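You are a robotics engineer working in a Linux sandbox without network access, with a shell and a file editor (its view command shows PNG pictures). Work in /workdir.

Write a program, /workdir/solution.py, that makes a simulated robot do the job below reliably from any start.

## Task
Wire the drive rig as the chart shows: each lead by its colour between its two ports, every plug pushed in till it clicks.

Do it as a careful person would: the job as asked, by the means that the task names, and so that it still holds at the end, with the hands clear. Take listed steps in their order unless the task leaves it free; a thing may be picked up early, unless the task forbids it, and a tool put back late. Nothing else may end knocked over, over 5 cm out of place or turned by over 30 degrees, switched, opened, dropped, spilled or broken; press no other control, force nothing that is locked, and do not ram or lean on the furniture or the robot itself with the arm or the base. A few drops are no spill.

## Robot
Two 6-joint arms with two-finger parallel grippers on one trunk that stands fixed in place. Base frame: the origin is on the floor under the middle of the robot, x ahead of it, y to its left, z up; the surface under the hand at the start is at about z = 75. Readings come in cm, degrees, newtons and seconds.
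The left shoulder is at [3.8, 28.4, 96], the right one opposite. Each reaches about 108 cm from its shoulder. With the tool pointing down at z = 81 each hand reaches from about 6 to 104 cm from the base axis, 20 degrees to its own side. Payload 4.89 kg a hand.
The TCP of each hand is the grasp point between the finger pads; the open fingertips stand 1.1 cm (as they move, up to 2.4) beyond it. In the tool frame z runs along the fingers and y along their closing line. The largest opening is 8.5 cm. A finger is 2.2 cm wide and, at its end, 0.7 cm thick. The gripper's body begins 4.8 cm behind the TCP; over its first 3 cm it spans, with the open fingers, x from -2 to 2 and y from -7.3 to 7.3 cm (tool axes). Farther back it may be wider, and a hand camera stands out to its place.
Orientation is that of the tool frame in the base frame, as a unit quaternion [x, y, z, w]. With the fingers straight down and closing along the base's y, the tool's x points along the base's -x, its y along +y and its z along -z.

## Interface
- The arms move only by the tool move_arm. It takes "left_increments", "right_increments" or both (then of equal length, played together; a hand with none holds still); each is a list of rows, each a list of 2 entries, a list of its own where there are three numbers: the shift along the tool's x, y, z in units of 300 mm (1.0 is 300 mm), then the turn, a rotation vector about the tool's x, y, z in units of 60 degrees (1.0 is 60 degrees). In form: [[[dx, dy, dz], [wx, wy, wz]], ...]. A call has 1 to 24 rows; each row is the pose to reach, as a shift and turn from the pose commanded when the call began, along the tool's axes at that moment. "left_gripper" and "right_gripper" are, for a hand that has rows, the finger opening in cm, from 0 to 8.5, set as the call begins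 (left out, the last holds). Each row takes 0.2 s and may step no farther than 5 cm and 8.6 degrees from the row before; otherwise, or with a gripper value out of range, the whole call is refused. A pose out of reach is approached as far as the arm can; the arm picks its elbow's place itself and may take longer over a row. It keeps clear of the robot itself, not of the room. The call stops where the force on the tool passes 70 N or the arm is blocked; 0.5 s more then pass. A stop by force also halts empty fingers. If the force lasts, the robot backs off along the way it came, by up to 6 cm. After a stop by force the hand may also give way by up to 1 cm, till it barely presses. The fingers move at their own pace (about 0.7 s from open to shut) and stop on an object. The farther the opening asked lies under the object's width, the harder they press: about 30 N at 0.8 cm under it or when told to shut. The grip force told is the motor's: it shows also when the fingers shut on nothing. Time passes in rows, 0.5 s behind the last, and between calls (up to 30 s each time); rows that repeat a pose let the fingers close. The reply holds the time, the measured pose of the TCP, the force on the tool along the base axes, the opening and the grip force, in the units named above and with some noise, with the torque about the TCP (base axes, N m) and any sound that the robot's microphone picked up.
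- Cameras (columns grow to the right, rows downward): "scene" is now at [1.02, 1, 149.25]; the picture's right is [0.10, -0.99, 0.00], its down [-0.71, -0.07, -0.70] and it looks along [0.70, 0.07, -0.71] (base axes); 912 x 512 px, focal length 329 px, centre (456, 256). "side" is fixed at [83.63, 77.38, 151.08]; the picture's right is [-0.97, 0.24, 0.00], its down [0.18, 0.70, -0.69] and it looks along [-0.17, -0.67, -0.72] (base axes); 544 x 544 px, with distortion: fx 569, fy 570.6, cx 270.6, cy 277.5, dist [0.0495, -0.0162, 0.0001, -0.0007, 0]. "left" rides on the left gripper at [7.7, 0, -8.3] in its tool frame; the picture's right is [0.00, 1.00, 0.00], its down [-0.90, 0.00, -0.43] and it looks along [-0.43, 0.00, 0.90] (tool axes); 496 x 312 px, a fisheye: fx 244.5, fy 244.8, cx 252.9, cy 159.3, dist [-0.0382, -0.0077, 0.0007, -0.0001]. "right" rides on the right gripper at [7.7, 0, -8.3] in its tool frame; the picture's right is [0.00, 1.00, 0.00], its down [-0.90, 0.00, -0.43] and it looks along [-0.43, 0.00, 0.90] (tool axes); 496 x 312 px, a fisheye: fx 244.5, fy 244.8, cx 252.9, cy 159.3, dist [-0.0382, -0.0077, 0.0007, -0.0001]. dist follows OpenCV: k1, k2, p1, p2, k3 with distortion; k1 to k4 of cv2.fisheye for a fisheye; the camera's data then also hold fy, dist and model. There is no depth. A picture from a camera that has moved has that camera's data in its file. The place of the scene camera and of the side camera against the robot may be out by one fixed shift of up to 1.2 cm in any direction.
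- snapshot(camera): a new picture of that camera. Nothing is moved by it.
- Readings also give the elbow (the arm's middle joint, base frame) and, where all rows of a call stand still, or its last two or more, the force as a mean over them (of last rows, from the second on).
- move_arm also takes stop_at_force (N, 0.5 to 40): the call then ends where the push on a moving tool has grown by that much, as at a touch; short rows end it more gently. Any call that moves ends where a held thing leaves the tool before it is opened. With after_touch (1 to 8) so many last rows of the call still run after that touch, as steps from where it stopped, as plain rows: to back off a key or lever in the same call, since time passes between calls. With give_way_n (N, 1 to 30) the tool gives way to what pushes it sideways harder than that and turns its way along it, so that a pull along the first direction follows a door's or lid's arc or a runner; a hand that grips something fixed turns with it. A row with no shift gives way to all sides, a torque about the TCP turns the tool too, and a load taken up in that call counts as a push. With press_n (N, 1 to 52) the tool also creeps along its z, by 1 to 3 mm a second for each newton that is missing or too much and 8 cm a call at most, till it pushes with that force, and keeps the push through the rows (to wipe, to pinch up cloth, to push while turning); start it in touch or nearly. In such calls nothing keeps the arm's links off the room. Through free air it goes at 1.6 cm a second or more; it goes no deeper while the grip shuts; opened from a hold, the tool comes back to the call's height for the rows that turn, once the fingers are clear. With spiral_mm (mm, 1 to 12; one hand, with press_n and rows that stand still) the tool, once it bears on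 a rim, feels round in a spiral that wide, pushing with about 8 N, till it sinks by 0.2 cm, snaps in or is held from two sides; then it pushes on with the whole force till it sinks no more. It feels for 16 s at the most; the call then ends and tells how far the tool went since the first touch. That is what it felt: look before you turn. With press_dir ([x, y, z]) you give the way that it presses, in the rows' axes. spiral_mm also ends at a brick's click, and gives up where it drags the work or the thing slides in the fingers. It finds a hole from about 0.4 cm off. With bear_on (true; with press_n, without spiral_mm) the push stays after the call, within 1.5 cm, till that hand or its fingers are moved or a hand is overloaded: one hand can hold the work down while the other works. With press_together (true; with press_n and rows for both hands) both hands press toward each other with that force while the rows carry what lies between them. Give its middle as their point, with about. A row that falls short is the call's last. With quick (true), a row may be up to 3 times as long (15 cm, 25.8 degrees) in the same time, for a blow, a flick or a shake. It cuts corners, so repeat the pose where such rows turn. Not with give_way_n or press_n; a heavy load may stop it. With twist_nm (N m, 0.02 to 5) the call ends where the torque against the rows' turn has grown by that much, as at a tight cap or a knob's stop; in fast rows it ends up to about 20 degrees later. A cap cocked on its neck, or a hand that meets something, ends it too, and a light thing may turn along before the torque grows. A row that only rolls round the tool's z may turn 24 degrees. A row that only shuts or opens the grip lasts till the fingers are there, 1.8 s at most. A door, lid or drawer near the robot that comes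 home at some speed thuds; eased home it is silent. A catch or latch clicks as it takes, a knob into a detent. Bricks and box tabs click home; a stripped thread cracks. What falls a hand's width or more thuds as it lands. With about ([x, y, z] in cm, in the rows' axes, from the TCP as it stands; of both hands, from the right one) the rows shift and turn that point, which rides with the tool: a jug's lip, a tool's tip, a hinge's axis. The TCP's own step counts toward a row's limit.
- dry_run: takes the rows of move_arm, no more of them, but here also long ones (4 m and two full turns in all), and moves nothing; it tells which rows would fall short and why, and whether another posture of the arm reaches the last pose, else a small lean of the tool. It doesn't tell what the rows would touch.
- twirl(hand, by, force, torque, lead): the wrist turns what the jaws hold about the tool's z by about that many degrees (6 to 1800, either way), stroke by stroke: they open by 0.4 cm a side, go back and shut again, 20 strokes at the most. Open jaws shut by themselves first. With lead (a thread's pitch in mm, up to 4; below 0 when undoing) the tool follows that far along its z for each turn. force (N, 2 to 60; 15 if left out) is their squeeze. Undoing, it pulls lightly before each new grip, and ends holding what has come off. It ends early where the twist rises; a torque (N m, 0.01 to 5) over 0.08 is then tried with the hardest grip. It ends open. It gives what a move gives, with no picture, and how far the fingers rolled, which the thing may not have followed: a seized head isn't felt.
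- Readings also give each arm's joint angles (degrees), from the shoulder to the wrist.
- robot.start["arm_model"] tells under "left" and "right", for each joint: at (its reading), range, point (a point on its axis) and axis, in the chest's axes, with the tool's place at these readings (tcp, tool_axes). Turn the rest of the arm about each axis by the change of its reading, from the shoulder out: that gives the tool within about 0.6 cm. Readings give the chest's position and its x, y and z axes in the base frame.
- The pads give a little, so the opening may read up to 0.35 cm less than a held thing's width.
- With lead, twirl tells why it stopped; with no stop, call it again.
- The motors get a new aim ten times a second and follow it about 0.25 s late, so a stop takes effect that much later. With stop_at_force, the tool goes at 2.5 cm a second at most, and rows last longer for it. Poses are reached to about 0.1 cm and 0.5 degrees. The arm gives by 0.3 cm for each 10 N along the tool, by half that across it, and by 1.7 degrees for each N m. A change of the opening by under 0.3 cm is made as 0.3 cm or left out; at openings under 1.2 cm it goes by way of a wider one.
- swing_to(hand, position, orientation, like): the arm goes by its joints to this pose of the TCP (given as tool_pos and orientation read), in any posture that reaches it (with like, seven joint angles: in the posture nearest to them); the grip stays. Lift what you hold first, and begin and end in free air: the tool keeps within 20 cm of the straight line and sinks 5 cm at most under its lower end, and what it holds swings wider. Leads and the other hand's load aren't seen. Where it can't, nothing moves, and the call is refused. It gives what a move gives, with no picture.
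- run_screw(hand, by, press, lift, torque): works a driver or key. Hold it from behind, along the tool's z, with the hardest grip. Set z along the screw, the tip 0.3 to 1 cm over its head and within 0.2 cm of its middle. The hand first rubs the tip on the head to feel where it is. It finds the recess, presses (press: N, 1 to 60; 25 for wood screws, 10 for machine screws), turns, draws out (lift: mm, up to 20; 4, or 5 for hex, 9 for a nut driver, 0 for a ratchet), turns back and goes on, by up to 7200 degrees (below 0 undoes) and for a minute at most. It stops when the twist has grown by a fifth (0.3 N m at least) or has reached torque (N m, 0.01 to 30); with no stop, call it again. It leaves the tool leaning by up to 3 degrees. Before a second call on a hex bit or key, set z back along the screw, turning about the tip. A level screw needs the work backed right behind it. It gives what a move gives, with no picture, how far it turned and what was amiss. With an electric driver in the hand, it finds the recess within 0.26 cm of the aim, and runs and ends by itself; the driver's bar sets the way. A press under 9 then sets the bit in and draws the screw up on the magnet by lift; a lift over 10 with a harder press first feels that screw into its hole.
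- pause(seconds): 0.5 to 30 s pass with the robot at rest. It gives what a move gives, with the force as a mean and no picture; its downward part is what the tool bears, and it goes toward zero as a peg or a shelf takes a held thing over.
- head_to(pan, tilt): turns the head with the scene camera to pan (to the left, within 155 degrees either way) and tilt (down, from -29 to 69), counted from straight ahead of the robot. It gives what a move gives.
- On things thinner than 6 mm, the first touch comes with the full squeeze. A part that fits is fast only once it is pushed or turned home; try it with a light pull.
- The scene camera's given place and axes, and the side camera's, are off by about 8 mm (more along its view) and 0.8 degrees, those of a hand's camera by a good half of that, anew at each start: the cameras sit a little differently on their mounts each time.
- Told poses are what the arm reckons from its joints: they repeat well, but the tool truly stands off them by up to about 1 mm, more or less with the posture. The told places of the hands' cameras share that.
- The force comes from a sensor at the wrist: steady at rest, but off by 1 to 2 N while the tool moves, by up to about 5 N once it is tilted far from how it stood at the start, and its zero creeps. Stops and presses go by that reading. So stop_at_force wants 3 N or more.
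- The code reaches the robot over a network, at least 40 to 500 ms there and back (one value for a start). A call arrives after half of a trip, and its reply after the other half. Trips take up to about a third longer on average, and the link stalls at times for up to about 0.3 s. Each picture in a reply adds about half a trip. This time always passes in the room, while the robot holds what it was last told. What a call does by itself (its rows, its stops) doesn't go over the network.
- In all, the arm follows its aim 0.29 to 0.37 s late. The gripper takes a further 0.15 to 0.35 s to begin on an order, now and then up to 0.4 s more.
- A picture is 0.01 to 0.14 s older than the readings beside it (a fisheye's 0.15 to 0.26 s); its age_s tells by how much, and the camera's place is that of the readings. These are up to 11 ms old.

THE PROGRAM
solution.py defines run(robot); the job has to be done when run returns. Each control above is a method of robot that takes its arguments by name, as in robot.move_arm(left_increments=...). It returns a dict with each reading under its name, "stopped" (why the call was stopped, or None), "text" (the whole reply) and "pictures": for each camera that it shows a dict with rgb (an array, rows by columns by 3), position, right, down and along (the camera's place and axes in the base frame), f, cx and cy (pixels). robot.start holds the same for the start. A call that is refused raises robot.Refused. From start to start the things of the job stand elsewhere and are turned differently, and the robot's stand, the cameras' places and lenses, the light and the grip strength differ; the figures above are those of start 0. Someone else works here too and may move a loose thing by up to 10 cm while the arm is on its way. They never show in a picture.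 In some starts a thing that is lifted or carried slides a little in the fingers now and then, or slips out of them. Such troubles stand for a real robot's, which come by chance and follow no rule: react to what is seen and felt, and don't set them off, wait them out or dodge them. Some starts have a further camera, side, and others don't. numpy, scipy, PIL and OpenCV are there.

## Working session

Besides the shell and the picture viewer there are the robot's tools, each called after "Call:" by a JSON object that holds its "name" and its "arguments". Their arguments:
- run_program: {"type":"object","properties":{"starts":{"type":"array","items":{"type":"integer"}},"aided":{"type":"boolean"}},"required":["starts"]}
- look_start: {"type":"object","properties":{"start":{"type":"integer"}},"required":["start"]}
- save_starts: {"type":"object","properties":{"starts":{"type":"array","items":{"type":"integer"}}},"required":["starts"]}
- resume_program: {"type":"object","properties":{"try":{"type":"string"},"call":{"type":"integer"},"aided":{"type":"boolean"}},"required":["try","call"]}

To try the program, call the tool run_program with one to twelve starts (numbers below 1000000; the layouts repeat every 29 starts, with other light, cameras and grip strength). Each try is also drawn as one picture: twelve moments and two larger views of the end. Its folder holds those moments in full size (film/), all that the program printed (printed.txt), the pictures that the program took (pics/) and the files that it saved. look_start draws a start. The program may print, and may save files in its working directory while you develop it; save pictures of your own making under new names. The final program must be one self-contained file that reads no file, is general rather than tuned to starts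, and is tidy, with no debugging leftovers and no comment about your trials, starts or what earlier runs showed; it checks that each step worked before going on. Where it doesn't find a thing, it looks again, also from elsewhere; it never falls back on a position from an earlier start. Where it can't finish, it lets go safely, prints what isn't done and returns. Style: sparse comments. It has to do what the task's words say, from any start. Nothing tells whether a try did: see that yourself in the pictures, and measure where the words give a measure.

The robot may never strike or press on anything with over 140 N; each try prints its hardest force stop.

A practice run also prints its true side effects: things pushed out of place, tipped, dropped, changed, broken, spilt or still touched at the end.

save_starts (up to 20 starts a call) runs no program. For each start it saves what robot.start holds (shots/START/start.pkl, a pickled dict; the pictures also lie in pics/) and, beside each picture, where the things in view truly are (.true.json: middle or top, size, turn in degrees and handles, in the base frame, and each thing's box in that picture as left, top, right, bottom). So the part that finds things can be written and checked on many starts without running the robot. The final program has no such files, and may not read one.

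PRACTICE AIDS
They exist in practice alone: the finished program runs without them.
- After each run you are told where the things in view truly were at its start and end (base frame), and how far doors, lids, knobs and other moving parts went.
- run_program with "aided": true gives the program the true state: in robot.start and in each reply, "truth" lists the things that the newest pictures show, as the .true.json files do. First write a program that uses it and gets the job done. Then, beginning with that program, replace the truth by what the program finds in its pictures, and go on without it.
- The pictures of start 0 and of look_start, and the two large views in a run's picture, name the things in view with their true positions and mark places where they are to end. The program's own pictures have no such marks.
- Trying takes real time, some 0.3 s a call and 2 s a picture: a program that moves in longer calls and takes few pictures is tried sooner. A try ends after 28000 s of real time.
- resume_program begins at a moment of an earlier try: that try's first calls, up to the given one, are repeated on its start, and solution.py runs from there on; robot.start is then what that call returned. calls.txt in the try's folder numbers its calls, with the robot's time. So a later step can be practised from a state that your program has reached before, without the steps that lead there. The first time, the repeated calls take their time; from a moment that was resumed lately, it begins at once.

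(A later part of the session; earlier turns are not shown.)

```bash
cd /workdir && python3 dev/sum.py '019_*' | grep -v "^C0\|^All five\|^END" | cut -c1-1500
```

```text
== runs/019_start48
; 38 r shi l side -7 36 >[-21 40 ] 24 0; 83 b shi l ends -3 1 >[-19 12 ] 28 0 w2.8; 127 r ins l side -13 11 >2 |F14; 178 r ins l side -21 38 >0 |F11; 234 y ins l side -23 -13 >1 |F18; 301 y ins l side -18 0 >3 |F20; 356 w ins r side -14 -36 >9 |F11; 411 w ins r side -12 -7 >8 |F13; 468 g ins r side -23 -1 >6 |F12; 518 g ins l side -25 10 >4 [-0.1 -0.03 -0.04] tilt 93  |F12; 568 b ins l side -18 6 >5 [-0.1 0.02 -0.03] tilt 93  |F15; 617 b dra r cable -14 -21 >[-19 -12 ] -24 0 w0.2; 651 b ins r side -22 -17 >7 |F13
== runs/019_start49
; 34 b shi r ends -5 -10 >[-21 10 ] 16 0 w2.81; 79 g shi l side -8 21 >[-27 10 ] -24 0; 124 r shi l side -12 2 >[-23 4 ] -9 0; 163 b shi r side -9 -20 >[-21 -28 ] -16 0; 205 w ins r side -14 -37 >9 |F9; 254 w ins r side -16 -9 >8 |F10; 309 b ins r side -21 -28 >7 |F11; 361 b shi l ends -19 4 >[-17 -2 ] 4 0 w2.81; 396 b ins r side -17 -2 >5 |F16; 446 g ins l side -27 10 >6 |F18; 504 g ins l side -16 15 >4 |F14; 555 r ins l side -13 34 >0 |F18; 601 r ins l side -21 11 >2 |F11; 652 y ins l side -29 5 >1 |F9; 702 y ins l side -25 5 >3 |F17
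== runs/019_start50
; 32 b shi r ends -4 -36 >[-25 -30 ] -42 0 w2.8; 72 r ins l side -13 5 >2 |F11; 118 r ins l side -8 38 >0 |F20; 162 b ins r side -8 -3 >5 |F10; 207 b shi r ends -26 -21 >[-13 -20 ] 25 0 w2.8; 242 b ins r side -12 -20 >7 |F12; 286 w ins r side -18 -27 >9 |F11; 332 w shi r side -19 -9 >[-21 -30 ] -15 0; 372 g ins r side -18 -4 >4 |F24; 420 g dra l cable -15 -11 >[-19 0 ] -26 0 w0.2; 455 w ins r side -18 -11 >8 |F14; 505 g ins r side -25 -8 >6 |F17; 554 y ins l side -33 10 >1 |F9; 602 y ins l side -23 3 >3 |F17
== runs/019_start51
; 42 r shi l ends -5 4 >[-21 8 ] -31 0 w2.82; 86 b ins r side -13 -27 >7 w1.54 |F16; 144 b ins r side -18 5 >5 |F18; 204 w ins r side -16 -34 >9 |F20; 260 w ins r side -21 -11 >8 w1.54 |F12; 321 g ins r side -14 15 >6 |F21; 385 g shi l side -17 15 >[-27 4 ] 2 0 w1.54; 430 g ins l side -27 4 >4 |F20; 490 r ins l side -12 35 >0 w1.54 |F18; 545 r ins l side -21 11 >2 w1.54 |F13; 602 y ins l side -36 1 >1 |F17; 663 y ins l side -24 3 >3 |F14
== runs/019_start52
; 40 r shi l side -6 37 >[-21 40 ] 24 0; 86 w shi r side -6 -9 >[-21 -14 ] 32 0; 125 b shi r ends -3 -28 >[-23 -26 ] -36 0 w2.81; 164 r ins l side -7 11 >2 |F9; 208 r ins l side -20 38 >0 |F19; 258 b ins l side -10 4 >5 |F14; 305 b ins r side -21 -23 >7 |F26; 359 w ins r side -21 -14 >8 |F11; 418 w ins r side -17 -48 >9 |F11; 475 g ins r side -23 -2 >6 |F14; 525 g ins l side -23 12 >4 |F11; 575 y ins l side -32 5 >1 |F16; 630 y ins l side -23 3 >3 |F11
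== runs/019_start53
; 33 r shi l ends -4 2 >[-21 10 ] -34 0 w2.79; 71 b shi r ends -5 -25 >[-21 -26 ] -14 0 w2.79; 108 r ins l side -16 40 >0 |F17; 157 r ins l side -20 10 >2 |F18; 208 w ins r side -13 -35 >9 |F13; 258 w shi r side -15 -8 >[-19 -14 ] 8 0; 294 w shi r side -19 -14 >[-19 -16 ] 0 0; 328 w shi r side -19 -16 >[-21 -22 ] 4 0; 363 w shi r side -21 -22 >[-21 -18 ] 4 0; 397 b ins r side -15 -2 >5 |F14; 446 b dra l cable -17 -18 >[-17 -6 ] -18 0 w0.23; 481 w dra l cable -20 -23 >[-21 -34 ] 36 0 w0.27; 516 b ins r side -20 -13 >7 |F14; 569 w ins r side -25 -27 >8 |F18; 624 g ins l side -20 16 >6 |F15; 681 g ins l side -15 16 >4 |F10; 729 y ins l side -22 -4 >1 |F14; 786 y ins l side -21 2 >3 |F19
== runs/019_start54
; 32 r shi l ends -2 34 >[-21 40 ] 33 0 w2.79; 72 w shi r ends -2 -28 >[-19 -42 ] -31 0 w2.79; 112 r ins l side -14 8 >2 |F20; 159 r ins l side -20 38 >0 |F16; 208 y ins l side -36 -2 >1 |F11; 261 y shi l ends -23 2 >[-15 2 ] 14 0
yellow lead: there is no room to take it; 275 y shi r ends -23 2 >[-15 2 ] 13 0
yellow lead: there is no room to take it; 289 y shi r ends -23 2 >[-15 2 ] 3 0 w2.79; 326 y ins l side -15 2 >3 |F15; 368 w dra l cable -14 -27 >[-37 -30 ] 37 0 w0.29; 406 b ins r side -24 -15 >5 |F19; 454 b ins r side -19 -23 >7 |F18; 497 g ins l side -18 30 >4 |F19; 546 g ins r side -24 -11 >6 |F18; 590 w ins r side -25 -41 >9 [-0.35 -0. 0.12] |F10; 637 w dra r cable -12 -19 >[-21 -26 ] 49 0 w0.21; 668 w ins r side -22 -20 >8 |F22
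== runs/019_start55
; 36 b shi r side -7 -1 >[-21 12 ] 12 0; 85 w shi r ends -3 -39 >[-21 -44 ] -18 0 w2.8; 125 r shi l ends -3 39 >[-27 44 ] 34 0 w2.8; 168 r ins l side -8 18 >2 |F13; 222 r ins l side -23 36 >0 |F12; 276 y ins l side -20 -14 >1 |F15; 340 y ins l side -19 0 >3 |F17; 395 g ins l side -31 1 >6 |F10; 452 g ins l side -22 12 >4 |F16; 506 w shi r side -17 -17 >[-21 -16 ] -44 0; 540 b ins r side -12 -23 >7 |F16; 590 b ins l side -19 4 >5 |F23; 646 w ins r side -21 -15 >8 |F13; 702 w ins r side -21 -47 >9 |F22
== runs/019_start56
; 30 b shi l ends -2 3 >[-21 12 ] 26 0 w2.85; 69 b shi r side -7 -17 >[-21 -26 ] -15 0; 108 r ins l side -16 25 >0 |F12; 153 r dra l cable -14 13 >[-19 22 ] -23 0 w0.27; 188 r ins l side -21 17 >2 |F10; 233 b ins l side -16 5 >5 |F12; 279 b ins r side -21 -22 >7 |F10; 326 g ins r side -28 -6 >6 |F20; 376 g ins l side -23 10 >4 |F14; 423 w ins r side -17 1 >8 |F13; 475 w ins r side -31 -36 >9 |F11; 525 y ins l side -17 -14 >1 |F11; 575 y ins r side -18 0 >3 |F14
== runs/019_start57
; 30 r shi l ends -4 3 >[-25 4 ] -38 0 w2.8; 66 b shi r ends -5 -28 >[-21 -24 ] -17 0 w2.84; 101 w ins r side -15 -43 >9 |F11; 147 w shi r side -14 -11 >[-19 -14 ] 11 0; 182 w shi r side -19 -14 >[-21 -14 ] 4 0; 214 w shi r side -21 -14 >[-21 -14 ] -4 0; 245 w shi r side -21 -14 >[-21 -14 ] 2 0; 277 w shi l side -21 -14 >[-21 -14 ] -1 0; 310 b ins l side -19 2 >5 |F13; 355 b dra l cable -16 -17 >[-19 -6 ] -21 0 w0.24; 389 b ins r side -21 -14 >7 [ 0.02 -0.02 0.38] tilt 74  | | | | |
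blue lead: it did not go home; 476 b shi r ends -19 -10 >[-23 -20 ] -42 0 w2.8; 509 w dra r cable -18 -23 >[-17 -34 ] 36 0 w0.32; 544 b dra r cable -15 -16 >[-19 -6 ] -24 0 w0.28; 578 w ins r side -15 -24 >8 |F14; 622 b ins r side -23 -13 >7 |F15; 669 r ins l side -7 31 >0 |F9; 710 r ins l side -21 10 >2 [-0.33 0.1 0.25] tilt 79  | |F12; 766 y ins l side -24 -2 >1 |F19; 812 y ins l side -22 2 >3 [-0.15 0.11 -0.09] tilt 93  |F9; 852 g ins l side -19 13 >6 |F11; 896 g ins l side -17 15 >4 [ 0.06 0.15 -0.07] tilt 93  |F16
```

```bash
cd /workdir && grep "^MAP [4-9] \|^MAP 1[0-6] " runs/019_start57/dbg.txt | cut -c1-200; python3 - <<'EOF'
import cv2,numpy as np
ims=[cv2.imread(f'runs/019_start{s}/map{n:02d}.png')[30:300,330:740] for s,n in ((57,3),(57,4),(57,6),(57,10),(57,11),(57,12),(53,5),(53,6),(53,8),(53,11),(53,12),(53,13))]
cv2.imwrite('v/a.png',np.vstack([np.hstack(ims[k:k+3]) for k in range(0,12,3)]))
EOF
```

```text
MAP 4 call 95 seated [9] missing [] r(-25,4,-121)u r(-7,31,61)u y(-32,-33,-101) y(-23,-1,77) g(-23,7,-105) g(-17,39,85) b(-20,2,145) b(-20,-25,-127) w(-14,-11,89)u 
MAP 5 call 115 seated [9] missing [] r(-25,4,-123)u r(-7,31,58)u y(-23,-1,76) y(-32,-33,-102) g(-23,7,-104) g(-17,39,85) b(-20,2,117) b(-20,-29,-118) w(-19,-14,96)u 
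MAP 6 call 135 seated [9] missing [] r(-25,4,-123)u r(-7,31,59)u y(-23,-1,76) y(-32,-33,-102) g(-23,7,-104) g(-17,39,85) b(-20,2,117) b(-20,-29,-118) w(-21,-14,104)u 
MAP 7 call 155 seated [9] missing [] r(-25,4,-123)u r(-7,31,59)u y(-23,-1,78) y(-32,-33,-102) g(-23,7,-106) g(-17,39,85) b(-20,-29,-114) b(-20,2,117) w(-21,-13,98)u 
MAP 8 call 175 seated [9] missing [] r(-25,4,-123)u r(-7,31,61)u y(-23,-1,76) y(-32,-33,-104) g(-23,7,-106) g(-17,39,86) b(-20,2,116) b(-20,-29,-117) w(-21,-14,101)u 
MAP 9 call 195 seated [9] missing [] r(-25,4,-124)u r(-7,31,59)u y(-23,-1,76) y(-32,-33,-103) g(-23,7,-105) g(-17,39,85) b(-20,2,116) b(-20,-29,-116) w(-21,-14,98)u 
MAP 10 call 224 seated [5, 9] missing [] r(-25,4,-123)u r(-7,31,61)u y(-23,-1,76) y(-32,-33,-101) g(-23,7,-105) g(-17,39,85) b(-20,-25,-105) w(-21,-14,97)u 
MAP 11 call 244 seated [5, 9] missing [] r(-25,4,-121)u r(-7,31,59)u y(-23,-1,76) y(-32,-33,-102) g(-23,7,-105) g(-17,39,85) b(-21,-15,-84) w(-21,-11,117) 
MAP 12 call 310 seated [5, 9] missing [] r(-25,4,-122) r(-7,32,60) y(-23,-1,78) y(-32,-33,-102) g(-23,7,-106) g(-17,39,85) b(-19,-10,-58) w(-22,-11,117) 
MAP 13 call 330 seated [5, 9] missing [] r(-25,4,-124)u r(-7,31,59)u y(-23,-1,75) y(-32,-33,-102) g(-23,7,-104) g(-17,39,85) b(-23,-20,-100) w(-24,-14,112)u 
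MAP 14 call 350 seated [5, 9] missing [] r(-25,4,-122)u r(-7,32,58)u y(-23,-1,76) y(-32,-33,-101) g(-23,7,-104) g(-17,39,85) b(-17,-24,-100) w(-15,-24,65) 
MAP 15 call 370 seated [5, 9] missing [] r(-25,4,-123)u r(-7,31,59)u y(-23,-1,78) y(-32,-33,-104) g(-23,7,-106) g(-17,39,85) b(-23,-14,-96) w(-15,-23,58) 
MAP 16 call 399 seated [5, 8, 9] missing [] r(-25,4,-123)u r(-7,31,59)u y(-23,-1,76) y(-32,-33,-104) g(-23,7,-105) g(-17,39,84) b(-23,-14,-96) 
```

View /workdir/v/a.png

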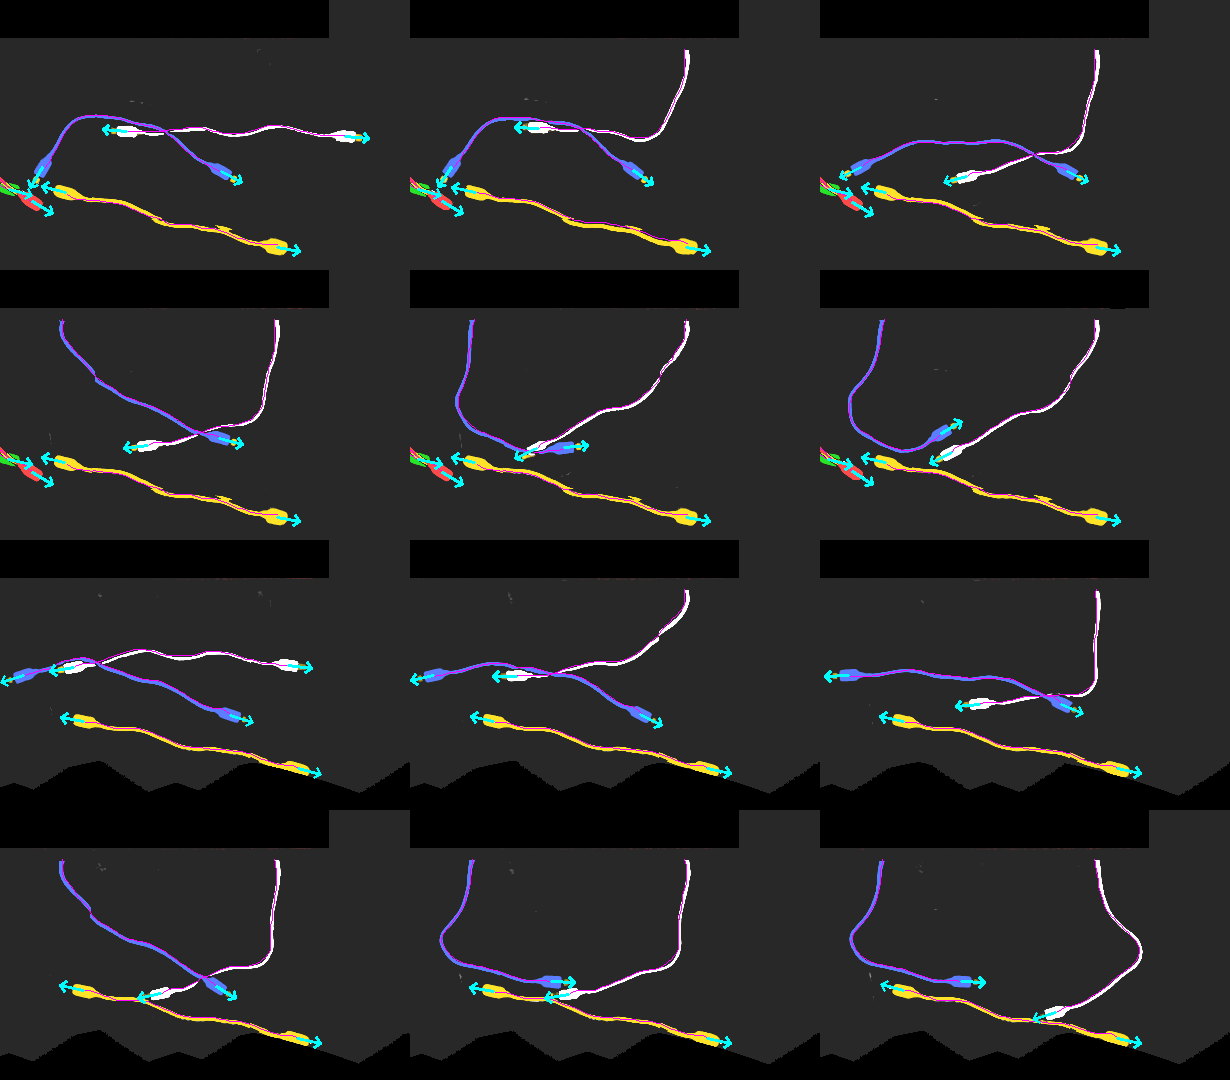

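```bash
cd /workdir && cat build.sh && wc -l dev/*.py && cat dev/job.py
```

```text
#!/bin/bash
cd /workdir; cat dev/rig.py dev/arm.py dev/see.py dev/dbg.py dev/job.py > solution.py; python3 -m py_compile solution.py
  131 dev/arm.py
   39 dev/base.py
   13 dev/data.py
   87 dev/dbg.py
   29 dev/geo.py
  484 dev/job.py
   14 dev/mkresume.py
   14 dev/mont.py
   22 dev/replay.py
  157 dev/rig.py
  277 dev/see.py
    6 dev/sub.py
   23 dev/sum.py
   29 dev/t1.py
   11 dev/t10.py
   16 dev/t11.py
    9 dev/t12.py
   15 dev/t13.py
   16 dev/t14.py
    5 dev/t15.py
    3 dev/t16.py
    5 dev/t17.py
   13 dev/t18.py
    8 dev/t19.py
   17 dev/t2.py
   15 dev/t20.py
   15 dev/t21.py
   16 dev/t22.py
   16 dev/t3.py
   17 dev/t4.py
   14 dev/t5.py
   38 dev/t6.py
   18 dev/t7.py
   27 dev/t8.py
   10 dev/t9.py
   28 dev/x_flex.py
   27 dev/x_roll.py
 1684 total

WIRING = {'red': (0, 2), 'yellow': (1, 3), 'green': (4, 6), 'blue': (5, 7), 'white': (8, 9)}
OPENING = {'side': 2.8, 'ends': 4.0, 'cable': 1.8}
AHEAD = 0.25
CARRY = 5.5
# Places to look from, as x, y and yaw of the left and the right hand.
STATIONS = (((-12, 7, 0), (-12, -41, 0)), ((-12, 32, 0), (-12, -17, 0)), ((-39, 26, 0), (-39, -26, 0)),
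            ((-24, 36, 70), (-24, -36, -70)), ((-16, 18, -50), (-16, -18, 50)))
PROBES = ((0, 0, 0), (0, 0.12, 6), (0, -0.17, 0), (0.15, 0, 0), (-0.15, 0, 0))
Grip = namedtuple('Grip', 'hand kind tip yaw pitch cost')

class Setback(Exception):
    """A step didn't work, and the bench needs a new look."""

class Snag(Setback):
    """A carried lead caught on something."""

def total_turn(plug):
    """How far the cable turns between leaving its port and the loose plug's heading."""
    chords = np.diff(plug.cable[4:-3:4], axis=0)
    return wrap(np.diff([180, *bearing(chords), plug.heading])).sum()

def by_rig(xy):
    return on_board(xy, 7) | on_board(xy * [1, 0.95], 4)

def in_bow(xy, colour):
    """Whether points lie where a finished lead of the colour does."""
    left, right = PORT_Y[list(WIRING[colour])]
    return (xy[..., 0] > -17) & (xy[..., 1] < left + 4) & (xy[..., 1] > right - 4)

def hooks(plug, *path):
    """Whether a path takes a plug over a cable that its own runs under."""
    line = np.vstack([np.linspace(a, b, 60) for a, b in zip((plug.xy, *path), path)])
    return any(gap(line, theirs).min() < 0.8 for _, theirs in plug.underpasses)

def trailing(plug, goals):
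    """Where a loose lead's far plug ends up as this one goes to each goal, and how much the cable is bunched on the way."""
    far = np.tile(plug.cable[0], (len(goals), 1))
    least = start = min(np.linalg.norm(plug.cable[0] - plug.xy) - 3, 22)
    for here in np.linspace(plug.xy, goals, 16):
        span = np.linalg.norm(far - here, axis=1) + 1e-6
        far, least = here + (far - here) * np.minimum((LEAD - 1.5) / span, 1)[:, None], np.minimum(least, span)
    return far, start - least

class Job:
    def __init__(self, robot):
        self.arms = Arms(robot)
        self.rig = None
        self.seated = set()
        self.setbacks = Counter()
        self.cables, self.plugs, self.marks = {}, [], []
        self.offset = dict.fromkeys(HANDS, 0.0)
        self.impasses = self.detours = 0
        self.chance = np.random.default_rng(0)
        self.grid = Grid((-51, -56), (10, 58), 0.15)
        self.hull = {kind: np.vstack([box_points(lo, hi, 0.9) for lo, hi in gripper_boxes(width)]) - [0, 0, TIP]
                     for kind, width in OPENING.items()}

    def pose(self, tip, yaw, pitch):
        """The TCP's pose that puts the fingertips at a point of the rig's frame."""
        yaw += self.rig.yaw
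        return np.array([*(self.rig.world(tip) - TIP * tool_axes(yaw, pitch)[:, 2]), yaw, pitch, 0])

    def hover(self, grip, height):
        return self.pose(grip.tip + [0, 0, height], grip.yaw, grip.pitch)

    def tip(self, hand):
        return self.rig.local(self.arms.pose(hand)[:3] + TIP * self.arms.axes(hand)[:, 2])

    def possible(self, hand, kind, tip, yaw, pitch, margin=0.5):
        if not all(in_reach(hand, self.pose(np.add(tip, [0, 0, z]), yaw, pitch), margin) for z in (0, CARRY)):
            return False
        x, y, z = (self.hull[kind] @ tool_axes(yaw, pitch).T + tip).T
        x += margin
        hit = (abs(y) < BOARD_Y + margin) & ((x > 0) & (z < BOX_TOP + 0.5) | (x > 1.5) & (z < 9.5)) | (x > 9) & (abs(y) < 45)
        for k in self.seated:
            hit |= (x > -3.9) & (abs(y - PORT_Y[k]) < 0.9 + margin) & (z < PORT_Z + 1.0)
        return not hit.any()

    def ports(self, colour):
        return [k for k in WIRING[colour] if k in self.seated]

    def survey(self):
        """Finds the cables and the loose plugs, looking from further places while any is missing."""
        views = []
        for n, station in enumerate(STATIONS + self.chance.uniform(-1, 1, 3) * [3, 5, 25] * min(self.impasses, 1)):
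            self.arms.move({hand: [self.pose([x, y, 22], yaw, 0)] for hand, (x, y, yaw) in zip(HANDS, station)},
                           dict.fromkeys(HANDS, OPENING['side']), hold=2)
            tag(self, 'survey')  # dbg
            views += [self.arms.view(hand) for hand in HANDS]
            if n == 0:
                continue
            bench = Bench(views, self.rig, self.grid, self.seated)
            leads = {colour: bench.lead(colour, self.ports(colour)) for colour in COLOURS}
            if all(lead and all(plug.score for plug in lead[1]) for lead in leads.values()):
                break
        self.cables = {colour: lead[0] for colour, lead in leads.items() if lead}
        self.plugs = [plug for lead in leads.values() if lead for plug in lead[1]]
        for plug in self.plugs:
            plug.underpasses = bench.underpasses(plug.colour, plug.cable, self.cables)
        dbg_bench(self, bench)  # dbg

    def foreign_cables(self, colour):
        return np.vstack([np.zeros((0, 2))] + [cable for other, cable in self.cables.items() if other != colour])

    def awkwardness(self, xy, colour, bows):
        """How hard a plug would be to take at each point, with the leads named in bows in place."""
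        under = np.any([in_bow(xy, other) for other in bows if other != colour] + [xy[:, 0] > 99], 0)
        return 6 * by_rig(xy) + 2 * under + 0.5 * np.maximum(3.5 - gap(xy, self.foreign_cables(colour)), 0)

    def crowding(self, plug, kind):
        """0 where the fingers have room beside a plug, 1 where a cable lies under them, None where they can't go."""
        turn = rot_z(plug.heading)[:2, :2]
        along, across = abs((np.vstack([self.foreign_cables(plug.colour), plug.cable[:-16]]) - plug.xy) @ turn).T
        bodies = np.vstack([[1e3, 1e3]] + [other.point(*box_points((-2.0, -0.6), (2.2, 0.6), 0.6).T)
                                          for other in self.plugs if other.cable is not plug.cable])
        size = {'side': (1.7, 2.9), 'ends': (3.3, 1.4)}[kind]
        bows = [cable for other, cable in self.cables.items() if other != plug.colour and self.ports(other)]
        covered = ((along < 1.7) & (across < 0.55)).any() or any(gap(plug.point(np.arange(-2, 3)), bow).min() < 0.9 for bow in bows)
        if covered or not plug.score or (abs((bodies - plug.xy) @ turn) < size).all(1).any():
            return None
        return int(((along < size[0] + 0.4) & (across < size[1])).any())

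    def grip(self, hand, plug, kind, yaw, pitch, margin=0.5):
        crowding = self.crowding(plug, kind)
        if crowding is None:
            return None
        if kind == 'side':
            tips = [[*plug.point(-AHEAD), 1.1 * np.sin(np.radians(pitch)) + (0.45 if crowding else 0.12)]]
        else:
            tips = [[*(plug.xy - back * heading_vector(yaw)), 0.85] for back in (0.2, 0.45, 0.7, 0.85, 1.0)]
            margin = min(margin + 0.1, 0.3)
        laden = any(len(plug.cable) - n < 16 for n, _ in plug.underpasses)
        cost = 1.2 * crowding + 4 * laden + 2 * (kind == 'ends') + 0.02 * pitch - 0.004 * HANDS[hand] * plug.xy[1]
        return next((Grip(hand, kind, np.array(tip), yaw, pitch, cost) for tip in tips
                     if self.possible(hand, kind, tip, yaw, pitch, margin=margin)), None)

    def insertions(self, plug):
        """Ways to take a plug straight to a port, so that its lead ends as a plain bow."""
        colour = plug.colour
        for port in set(WIRING[colour]) - self.seated:
            side = 1 if port == max(WIRING[colour]) else -1
            far, bunched = trailing(plug, np.array([[-3, PORT_Y[port]]]))
            trail = side * wrap(180 - bearing(far[0] - [0, PORT_Y[port]]))
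            finished = [other for other in COLOURS if self.ports(other)]
            covered = sum(in_bow(other.xy, colour) or by_rig(other.xy) for other in self.plugs if other.colour != colour)
            crossed = sum(in_bow(cable, colour).any() for other, cable in self.cables.items() if other != colour and other not in finished)
            hooked = hooks(plug, [-8, PORT_Y[port]], [-3, PORT_Y[port]])
            for yaw in plug.heading + np.array([-360, 0, 360]):
                if self.ports(colour):
                    cost = 12 * (abs(total_turn(plug) - yaw - 180 * side) > 180)
                else:
                    cost = (abs(yaw + 90 * side) / 90 + abs(trail - 50) / 40 + 0.3 * bunched[0] + 6 * min(covered, 2) + crossed
                            + self.awkwardness(far, colour, finished)[0] - 0.04 * self.cables[colour][:, 0].max())
                for hand, pitch in product(HANDS, (8, 15, 22)):
                    seat = self.pose([-BODY[0], PORT_Y[port], PORT_Z], 0, pitch)
                    grip = in_reach(hand, seat) and abs(yaw) < 200 and self.grip(hand, plug, 'side', yaw, pitch)
                    if grip:
                        yield cost + 12 * hooked + grip.cost, partial(self.connect, plug, grip, port)

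    def free_spots(self, plug, source, back=0):
        """Open places for the point of a lead that lies back cm behind a plug, with their costs, the best first."""
        colour, done, anchor = plug.colour, self.ports(plug.colour), plug.cable[0]
        spots = box_points((-39, -44), (-11, 44), 2)
        cost = 0.6 * np.maximum(5 - gap(spots, np.vstack([self.foreign_cables(colour), plug.cable[:-30]])), 0)
        if done:
            ideal = anchor + 24 * heading_vector(230 if done[0] == min(WIRING[colour]) else 130)
            cost[gap(spots, anchor) > LEAD - TAIL - back - 3] = np.inf
        else:
            ideal = [-21, source[1] + np.clip(PORT_Y[list(WIRING[colour])].mean() - plug.cable[:, 1].mean(), -15, 15)]
            cost += 1.5 * (spots[:, 0] > -18)
        if back:
            cost += 0.4 * np.maximum(back + 8 - gap(spots, plug.xy), 0) + 0.2 * np.maximum(spots[:, 0] + 18 + back * (not done), 0)
            for n, _ in plug.underpasses[-1:]:
                cost += 0.4 * np.maximum(back + 4 - gap(spots, plug.cable[n]), 0)
        elif not done:
            far, bunched = trailing(plug, spots)
            cost += 0.3 * bunched + 0.3 * self.awkwardness(far, colour, COLOURS)
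        cost += 0.06 * gap(spots, ideal)
        best = [(spots[k], cost[k] + 25 * (not back and hooks(plug, spots[k]))) for k in np.argsort(cost)[:90:3] if np.isfinite(cost[k])]
        return sorted(best, key=lambda spot: spot[1])

    def placing(self, plug, grip, spots, heading):
        """The first of the spots that a grip can go to, the turn on the way there, and the cost."""
        done = self.ports(plug.colour)
        for spot, cost in spots:
            if grip.kind == 'cable':
                wanted = 0.5 * wrap(bearing(spot - plug.cable[0]) - heading)
            elif done:
                wanted = (80 if done[0] == min(WIRING[plug.colour]) else -80) - total_turn(plug)
            else:
                wanted = wrap(bearing(spot - plug.cable[0]) - heading)
            for turn in wanted * np.array([1, 0.75, 0.5, 0.25]):
                if self.possible(grip.hand, grip.kind, [*spot, grip.tip[2]], grip.yaw + turn, grip.pitch):
                    idle = np.linalg.norm(spot - grip.tip[:2]) < 5 and abs(turn) < 40
                    return spot, turn, abs(wanted - turn) / 40 + abs(grip.yaw) / 400 + 0.4 * cost + 4 * idle

    def shifts(self, plug):
        """Ways to lay a plug in the open, where it can be taken well."""
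        spots = self.free_spots(plug, plug.xy)
        ways = [('side', 0, 8), ('side', 180, 8), ('side', 0, 22), ('side', 180, 22), ('ends', 90, 25), ('ends', -90, 25)]
        for hand, (kind, offset, pitch) in product(HANDS, ways):
            grip = self.grip(hand, plug, kind, wrap(plug.heading + offset), pitch)
            place = grip and self.placing(plug, grip, spots, plug.heading)
            if place:
                yield grip.cost + place[2], partial(self.shift, plug, grip, *place[:2])

    def drags(self, plug):
        """Ways to pull a plug free by its cable."""
        others = np.vstack([self.foreign_cables(plug.colour), plug.cable[:1]])
        for n in range(9, min(len(plug.cable) - (6 if self.impasses else 18), 44), 3):
            xy, heading = plug.cable[-n], bearing(plug.cable[2 - n] - plug.cable[-2 - n])
            own = np.vstack([plug.cable[:-n - 8], plug.cable[len(plug.cable) - n + 8:]])
            room = min(gap(xy, np.vstack([others, own]))[0], gap(xy, [other.xy for other in self.plugs])[0] - 1.5)
            spots = self.free_spots(plug, xy, n * STRIDE) if room > 1.1 - 0.4 * self.impasses else []
            beyond = any(k < len(plug.cable) - n for k, _ in plug.underpasses[-1:])
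            for hand, offset, pitch in product(HANDS, (0, 180), (0, 15)):
                grip = Grip(hand, 'cable', np.array([*xy, 1.1 * np.sin(np.radians(pitch))]), wrap(heading + offset), pitch, 0)
                place = spots and self.possible(*grip[:5]) and self.placing(plug, grip, spots, heading)
                if place:
                    yield 1.2 * max(3 - room, 0) + 0.1 * pitch + 4 * beyond + place[2], partial(self.shift, plug, grip, *place[:2])

    def next_step(self):
        """The cheapest step: a begun lead is finished first, then the rig's front is cleared, then a new lead is begun."""
        best = (np.inf, None, None)
        for plug in self.plugs:
            colour = plug.colour
            if self.ports(colour):
                ways = [(0, self.insertions), (2, self.shifts), (8, self.drags)]
            elif by_rig(plug.xy):
                ways = [(4, self.insertions), (5, self.shifts), (10, self.drags)]
            elif any(in_bow(plug.xy, other) for other in COLOURS if other != colour):
                ways = [(7, self.insertions), (10, self.shifts), (13, self.drags)]
            else:
                ways = [(8, self.insertions), (14, self.shifts), (18, self.drags)]
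            for base, way in ways[self.marked(plug) and not self.impasses:]:
                name = (colour, way.__name__)
                base += 2.5 * self.setbacks[name] + 2 * max(self.detours - 5, 0) * (way != self.insertions)
                if base < best[0]:
                    steps = [(base + cost + self.setbacks[name] * self.chance.random(), name, action) for cost, action in way(plug)]
                    best = min([best] + steps, key=lambda step: step[0])
        return best

    def look_closely(self, plug, grip):
        """Goes over what is to be taken and returns the grip that suits it as it lies now."""
        turned = grip._replace(yaw=grip.yaw - 80 * np.sign(grip.yaw or 1))
        for path in ([self.hover(grip, CARRY)], [self.hover(grip, 10), self.hover(turned, 10)]):
            self.arms.go(grip.hand, *path, hold=2)
            tag(self, 'close')  # dbg
            bench = Bench([self.arms.view(grip.hand)], self.rig, Grid(grip.tip[:2] - 7, grip.tip[:2] + 7, 0.08), self.seated)
            if grip.kind == 'cable':
                offsets = np.arange(-1.5, 1.51, 0.05)
                line = grip.tip[:2] + np.outer(offsets, heading_vector(grip.yaw + 90))
                seen = bench.grid.read(bench.grid.blur(bench.colour[plug.colour], 0.15), line - 0.5 * bench.slant(line))
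                if seen.max() > 0.4:
                    return grip._replace(tip=np.r_[line[(seen - 0.1 * abs(offsets)).argmax()], grip.tip[2]])
                break
            seen = bench.fit(plug.colour, plug.xy, plug.heading + np.arange(-30, 31, 15), 1.5)
            dbg_plug(self, 'close', seen)  # dbg
            if seen.score > 0.45:
                seen.cable = plug.cable
                if len(path) > 1:
                    self.arms.go(grip.hand, path[0])
                fitted = self.grip(grip.hand, seen, grip.kind, grip.yaw + wrap(seen.heading - plug.heading), grip.pitch, 0.1)
                if not fitted:
                    raise Setback('there is no room to take it')
                return fitted
        raise Setback('it is no longer there')

    def send(self, hand, pose, opening):
        """Sends one hand to a pose and the other out of its way."""
        self.arms.move({each: [pose if each == hand else park_pose(each)] for each in HANDS}, {hand: opening}, hold=1)

    def take(self, plug, grip):
        """Takes a plug or its cable from the table."""
        self.send(grip.hand, self.hover(grip, 13), OPENING[grip.kind])
        grip = self.pinch(self.look_closely(plug, grip))
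        if grip.kind == 'side' and self.arms.width(grip.hand) > 1.65 and self.crowding(plug, 'side'):
            raise Setback('the fingers caught a cable as well')
        return grip

    def pinch(self, grip):
        """Comes down gently and shuts the fingers; returns the grip as it came out."""
        arms, hand = self.arms, grip.hand
        arms.go(hand, self.hover(grip, CARRY), self.hover(grip, 3))
        if np.linalg.norm(self.tip(hand) - grip.tip - [0, 0, 3]) > 0.6:
            raise Setback('the hand did not get there')
        heights = np.geomspace(3.8, 1 - 0.1 * (grip.kind == 'cable'), 12) - 1
        arms.go(hand, *[self.hover(grip, height) for height in heights], stop_at_force=3.5)
        dbg(self, hand, 'down')  # dbg
        if self.tip(hand)[2] > grip.tip[2] + 0.6:
            raise Setback('the fingers landed on something')
        least, most = {'side': (1.25, 2.15), 'ends': (2.3, 3.4), 'cable': (0.1, 0.5)}[grip.kind]
        arms.stay(hand, grip=0)
        dbg(self, hand, 'shut')  # dbg
        if grip.kind == 'side' and 1.65 < arms.width(hand) < 2.4:
            arms.stay(hand, grip=OPENING['side'])
            arms.go(hand, self.hover(grip, 0.4))
            arms.stay(hand, grip=0)
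            dbg(self, hand, 'shut again')  # dbg
        if not least < arms.width(hand) < most:
            raise Setback('the grip missed')
        return grip._replace(tip=self.tip(hand))

    def carry(self, grip, lift, *path):
        """Lifts what the hand holds, draws it away from the rig and takes it along a path."""
        width = self.arms.width(grip.hand)
        away = self.pose([min(grip.tip[0], -8), grip.tip[1], grip.tip[2] + lift], grip.yaw, grip.pitch)
        stopped = self.arms.go(grip.hand, self.hover(grip, lift), away, *path, step=2.0, hold=2, stop_at_force=6)
        dbg(self, grip.hand, 'carried')  # dbg
        if self.arms.width(grip.hand) < 0.6 * width - 0.05:
            raise Setback('it slipped out of the fingers')
        if stopped:
            x, y, z = 0.75 * self.tip(grip.hand) + 0.25 * grip.tip
            yaw = self.arms.pose(grip.hand)[3] - self.rig.yaw
            self.arms.go(grip.hand, self.pose([min(x, -8), y, z], yaw, grip.pitch), step=1)
            self.lay_down(grip, [min(x, -8), y], yaw)
            raise Snag('it caught on the way')

    def lay_down(self, grip, spot, yaw):
        self.arms.go(grip.hand, self.pose([*spot, grip.tip[2] + 1.2], yaw, grip.pitch), step=1.5)
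        self.arms.go(grip.hand, self.pose([*spot, grip.tip[2] + 0.05], yaw, grip.pitch), step=0.2, stop_at_force=4)

    def let_go(self, hand):
        """Opens the fingers a little and lifts the hand clear."""
        arms = self.arms
        if arms.now[hand + '_finger_force'] > 5:
            arms.stay(hand, grip=min(arms.width(hand) + 1.2, 8.5))
        pose = arms.pose(hand)
        if pose[2] < TABLE + 15:
            arms.go(hand, [*pose[:2], TABLE + 16, *pose[3:]])

    def shift(self, plug, grip, spot, turn):
        grip = self.take(plug, grip)
        lift, yaw = {'side': 3.0, 'ends': 1.2, 'cable': 1.2}[grip.kind], grip.yaw + turn
        detour = self.twist(plug, grip) if grip.kind == 'side' and (self.marked(plug) or self.askew(plug, grip)) else []
        self.marks = [mark for mark in self.marks if mark.colour != plug.colour or np.linalg.norm(mark.xy - plug.xy) > 5]
        self.carry(grip, lift, *detour, self.pose([*spot, grip.tip[2] + lift], yaw, grip.pitch))
        self.lay_down(grip, spot, yaw)

    def askew(self, plug, grip, least=1.43):
        """Whether the held plug lay on a corner, or a flat one on its edge: it is a little narrower that way."""
        width = self.arms.width(grip.hand)
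        return width > 1.65 or (WIRING[plug.colour][0] in SQUARE and width < least)

    def marked(self, plug):
        return any(mark.colour == plug.colour and np.linalg.norm(mark.xy - plug.xy) < 5 for mark in self.marks)

    def twist(self, plug, grip):
        """A path that wrings the hanging cable, whose set decides which way up its plug lies."""
        x, y = plug.cable[len(plug.cable) * 2 // 5]
        top, low = [min(x, -14), y, 22], [min(x, -14), y, 13]
        for yaw in grip.yaw + self.chance.choice([-1, 1], 20) * self.chance.uniform(130, 190, 20):
            path = [self.pose(tip, angle, 0) for tip, angle in ((top, grip.yaw), (top, yaw), (low, yaw), (top, yaw), (top, grip.yaw))]
            if all(in_reach(grip.hand, pose) for pose in path):
                print('   twist', top, yaw - grip.yaw)  # dbg
                return path
        return []

    def connect(self, plug, grip, port):
        grip = self.take(plug, grip)
        if self.askew(plug, grip):
            self.marks.append(plug)
            raise Setback('its plug lies askew')
        seat = np.array([-BODY[0] - AHEAD, PORT_Y[port], PORT_Z + grip.tip[2] - BODY[2]])
        before = seat - [1.65 if port in SQUARE else 1.3, 0, 0]
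        self.carry(grip, CARRY, self.pose([-8, PORT_Y[port], grip.tip[2] + CARRY], 0, grip.pitch),
                   self.pose(before - [0.8, 0, 0], 0, grip.pitch))
        arms, hand, again = self.arms, grip.hand, min(self.setbacks[port], 2)
        tag(self, f'standoff {port}')  # dbg
        self.offset[hand] = finger_offset(arms.view(hand), arms.pose(hand)[:3], arms.axes(hand))
        before[1] -= self.offset[hand]
        dbg_held(self, grip, plug); seat[1] = before[1]  # dbg
        for dy, dz, pitch in np.array(PROBES) * (1 + 0.3 * again):
            arms.go(hand, self.pose(before + [0, dy, dz - 0.03 * pitch], 0, grip.pitch + pitch))
            dbg(self, hand, f'probe {dy} {dz} {pitch}')  # dbg
            if self.push(hand, seat, 28 + 6 * again):
                self.seated.add(port)
                return
            arms.nudge(hand, (before[0] - self.tip(hand)[0] - 0.5) * self.rig.axes[:, 0], hold=1)
            if arms.width(hand) < 1.2:
                self.let_go(hand)
                self.check(port)
                raise Setback('it slipped out of the fingers')
        self.setbacks[port] += 1
        done = self.ports(plug.colour)
        spot = [-19, np.mean([PORT_Y[port]] + [PORT_Y[k] for k in done])]
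        yaw = np.sign(PORT_Y[port] - PORT_Y[list(WIRING[plug.colour])].mean()) * 60
        if self.askew(plug, grip, 1.46):
            self.marks.append(Plug(plug.colour, spot, yaw, 1))
        arms.go(hand, self.pose([-8, PORT_Y[port], seat[2] + 1.5], 0, grip.pitch),
                     self.pose([*spot, seat[2]], yaw, grip.pitch), step=2)
        self.lay_down(grip, spot, yaw)
        raise Setback('it did not go home')

    def push(self, hand, seat, most):
        """Pushes the held plug on by steps till it clicks, and then firmly home; gives up at the force most."""
        arms, way = self.arms, self.rig.axes[:, 0]
        rest, sounds, force, clicked = arms.force(hand), len(arms.heard), 0, False
        for _ in range(18):
            arms.nudge(hand, (0.4 if force < 3 else 0.25) * way, hold=1)
            force, beyond = (rest - arms.force(hand)) @ way, self.tip(hand)[0] - seat[0]
            print(f'      d {beyond:.2f} F {force:.1f}', arms.force(hand) - rest, self.tip(hand)[1:] - seat[1:], arms.width(hand), arms.heard[sounds:])  # dbg
            clicked = any(word in str(arms.heard[sounds:]) for word in ('snap', 'click'))
            if clicked or force > most or beyond > 0.7 or arms.now['stopped'] or arms.width(hand) < 1.2:
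                break
        if clicked:
            arms.nudge(hand, np.clip(22 - force, 1, 15) * 0.033 * way, hold=1)
            print(f'      firm {self.tip(hand)[0] - seat[0]:.2f}', arms.force(hand) - rest)  # dbg
        arms.nudge(hand, -0.025 * max((rest - arms.force(hand)) @ way, 0) * way)
        print(f'      eased {self.tip(hand)[0] - seat[0]:.2f}', arms.force(hand) - rest)  # dbg
        return clicked

    def check(self, port):
        """Feels for a plug in a port and presses it home, in case a pull on its cable has loosened it."""
        hands = sorted(HANDS, key=lambda hand: -HANDS[hand] * self.rig.port(port)[1])
        grips = [Grip(hand, 'side', np.array([-2.3, PORT_Y[port] - self.offset[hand], PORT_Z - 0.43]), 0, pitch, 0)
                 for hand, pitch in product(hands, (8, 15, 22))]
        grip = next((grip for grip in grips if in_reach(grip.hand, self.hover(grip, CARRY))), grips[2])
        print(f'CHECK {port}')  # dbg
        self.send(grip.hand, self.hover(grip, 10), OPENING['side'])
        try:
            self.pinch(grip)
            if self.push(grip.hand, [-BODY[0] - AHEAD, *grip.tip[1:]], 20 if port in self.seated else 34):
                self.seated.add(port)
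        except Setback as reason:
            print(f'CHECK failed {port} {reason}')  # dbg
            if self.arms.width(grip.hand) < 1.25:
                self.seated.discard(port)
        self.let_go(grip.hand)

    def attempt(self, name, action):
        """Does a step, and makes whatever failed dearer for the next plan."""
        colour, way = name
        try:
            action()
            self.impasses = 0
            self.detours = 0 if way == 'insertions' else self.detours + 1
            if self.detours:
                self.setbacks[colour, 'insertions'] /= 2
                self.setbacks[name] += 0.3
        except Setback as reason:
            print(f'{colour} lead: {reason}')
            self.setbacks[name] += 0.7
            if isinstance(reason, Snag) and way != 'drags':
                self.setbacks.update({(colour, 'insertions'): 3, (colour, 'shifts'): 3})
        self.let_go(action.args[1].hand)

    def work(self):
        self.rig = locate_rig(self.arms)
        for _ in range(70 if self.rig else 0):
            if len(self.seated) == len(PORT_Y):
                for port in range(len(PORT_Y)):
                    self.check(port)
                if len(self.seated) == len(PORT_Y):
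                    return
            self.survey()
            cost, name, action = self.next_step()
            if action:
                dbg_step(self, (cost, name, action))  # dbg
                self.attempt(name, action)
            elif self.impasses < 4:
                self.impasses += 1
                if self.impasses == 1:
                    for port in [k for colour in COLOURS for k in WIRING[colour] if len(self.ports(colour)) < 2]:
                        self.check(port)
            else:
                return

def run(robot):
    robot = Spy(robot)  # dbg
    job = Job(robot)
    try:
        job.work()
    except robot.Refused as reason:
        print(f'The robot refused a call: {reason}')
    finally:  # dbg
        robot.save(rig=(*job.rig.origin, job.rig.yaw), mount=job.arms.mount)  # dbg
    for hand in HANDS:
        job.let_go(hand)
    job.arms.move({hand: [park_pose(hand)] for hand in HANDS})
    tag(job, 'end'); job.arms.picture('scene'); dbg_end(job)  # dbg
    undone = [colour for colour in COLOURS if len(job.ports(colour)) < 2]
    print(f'Not done: the {", ".join(undone)} lead.' if undone else 'All five leads are plugged in.')
```

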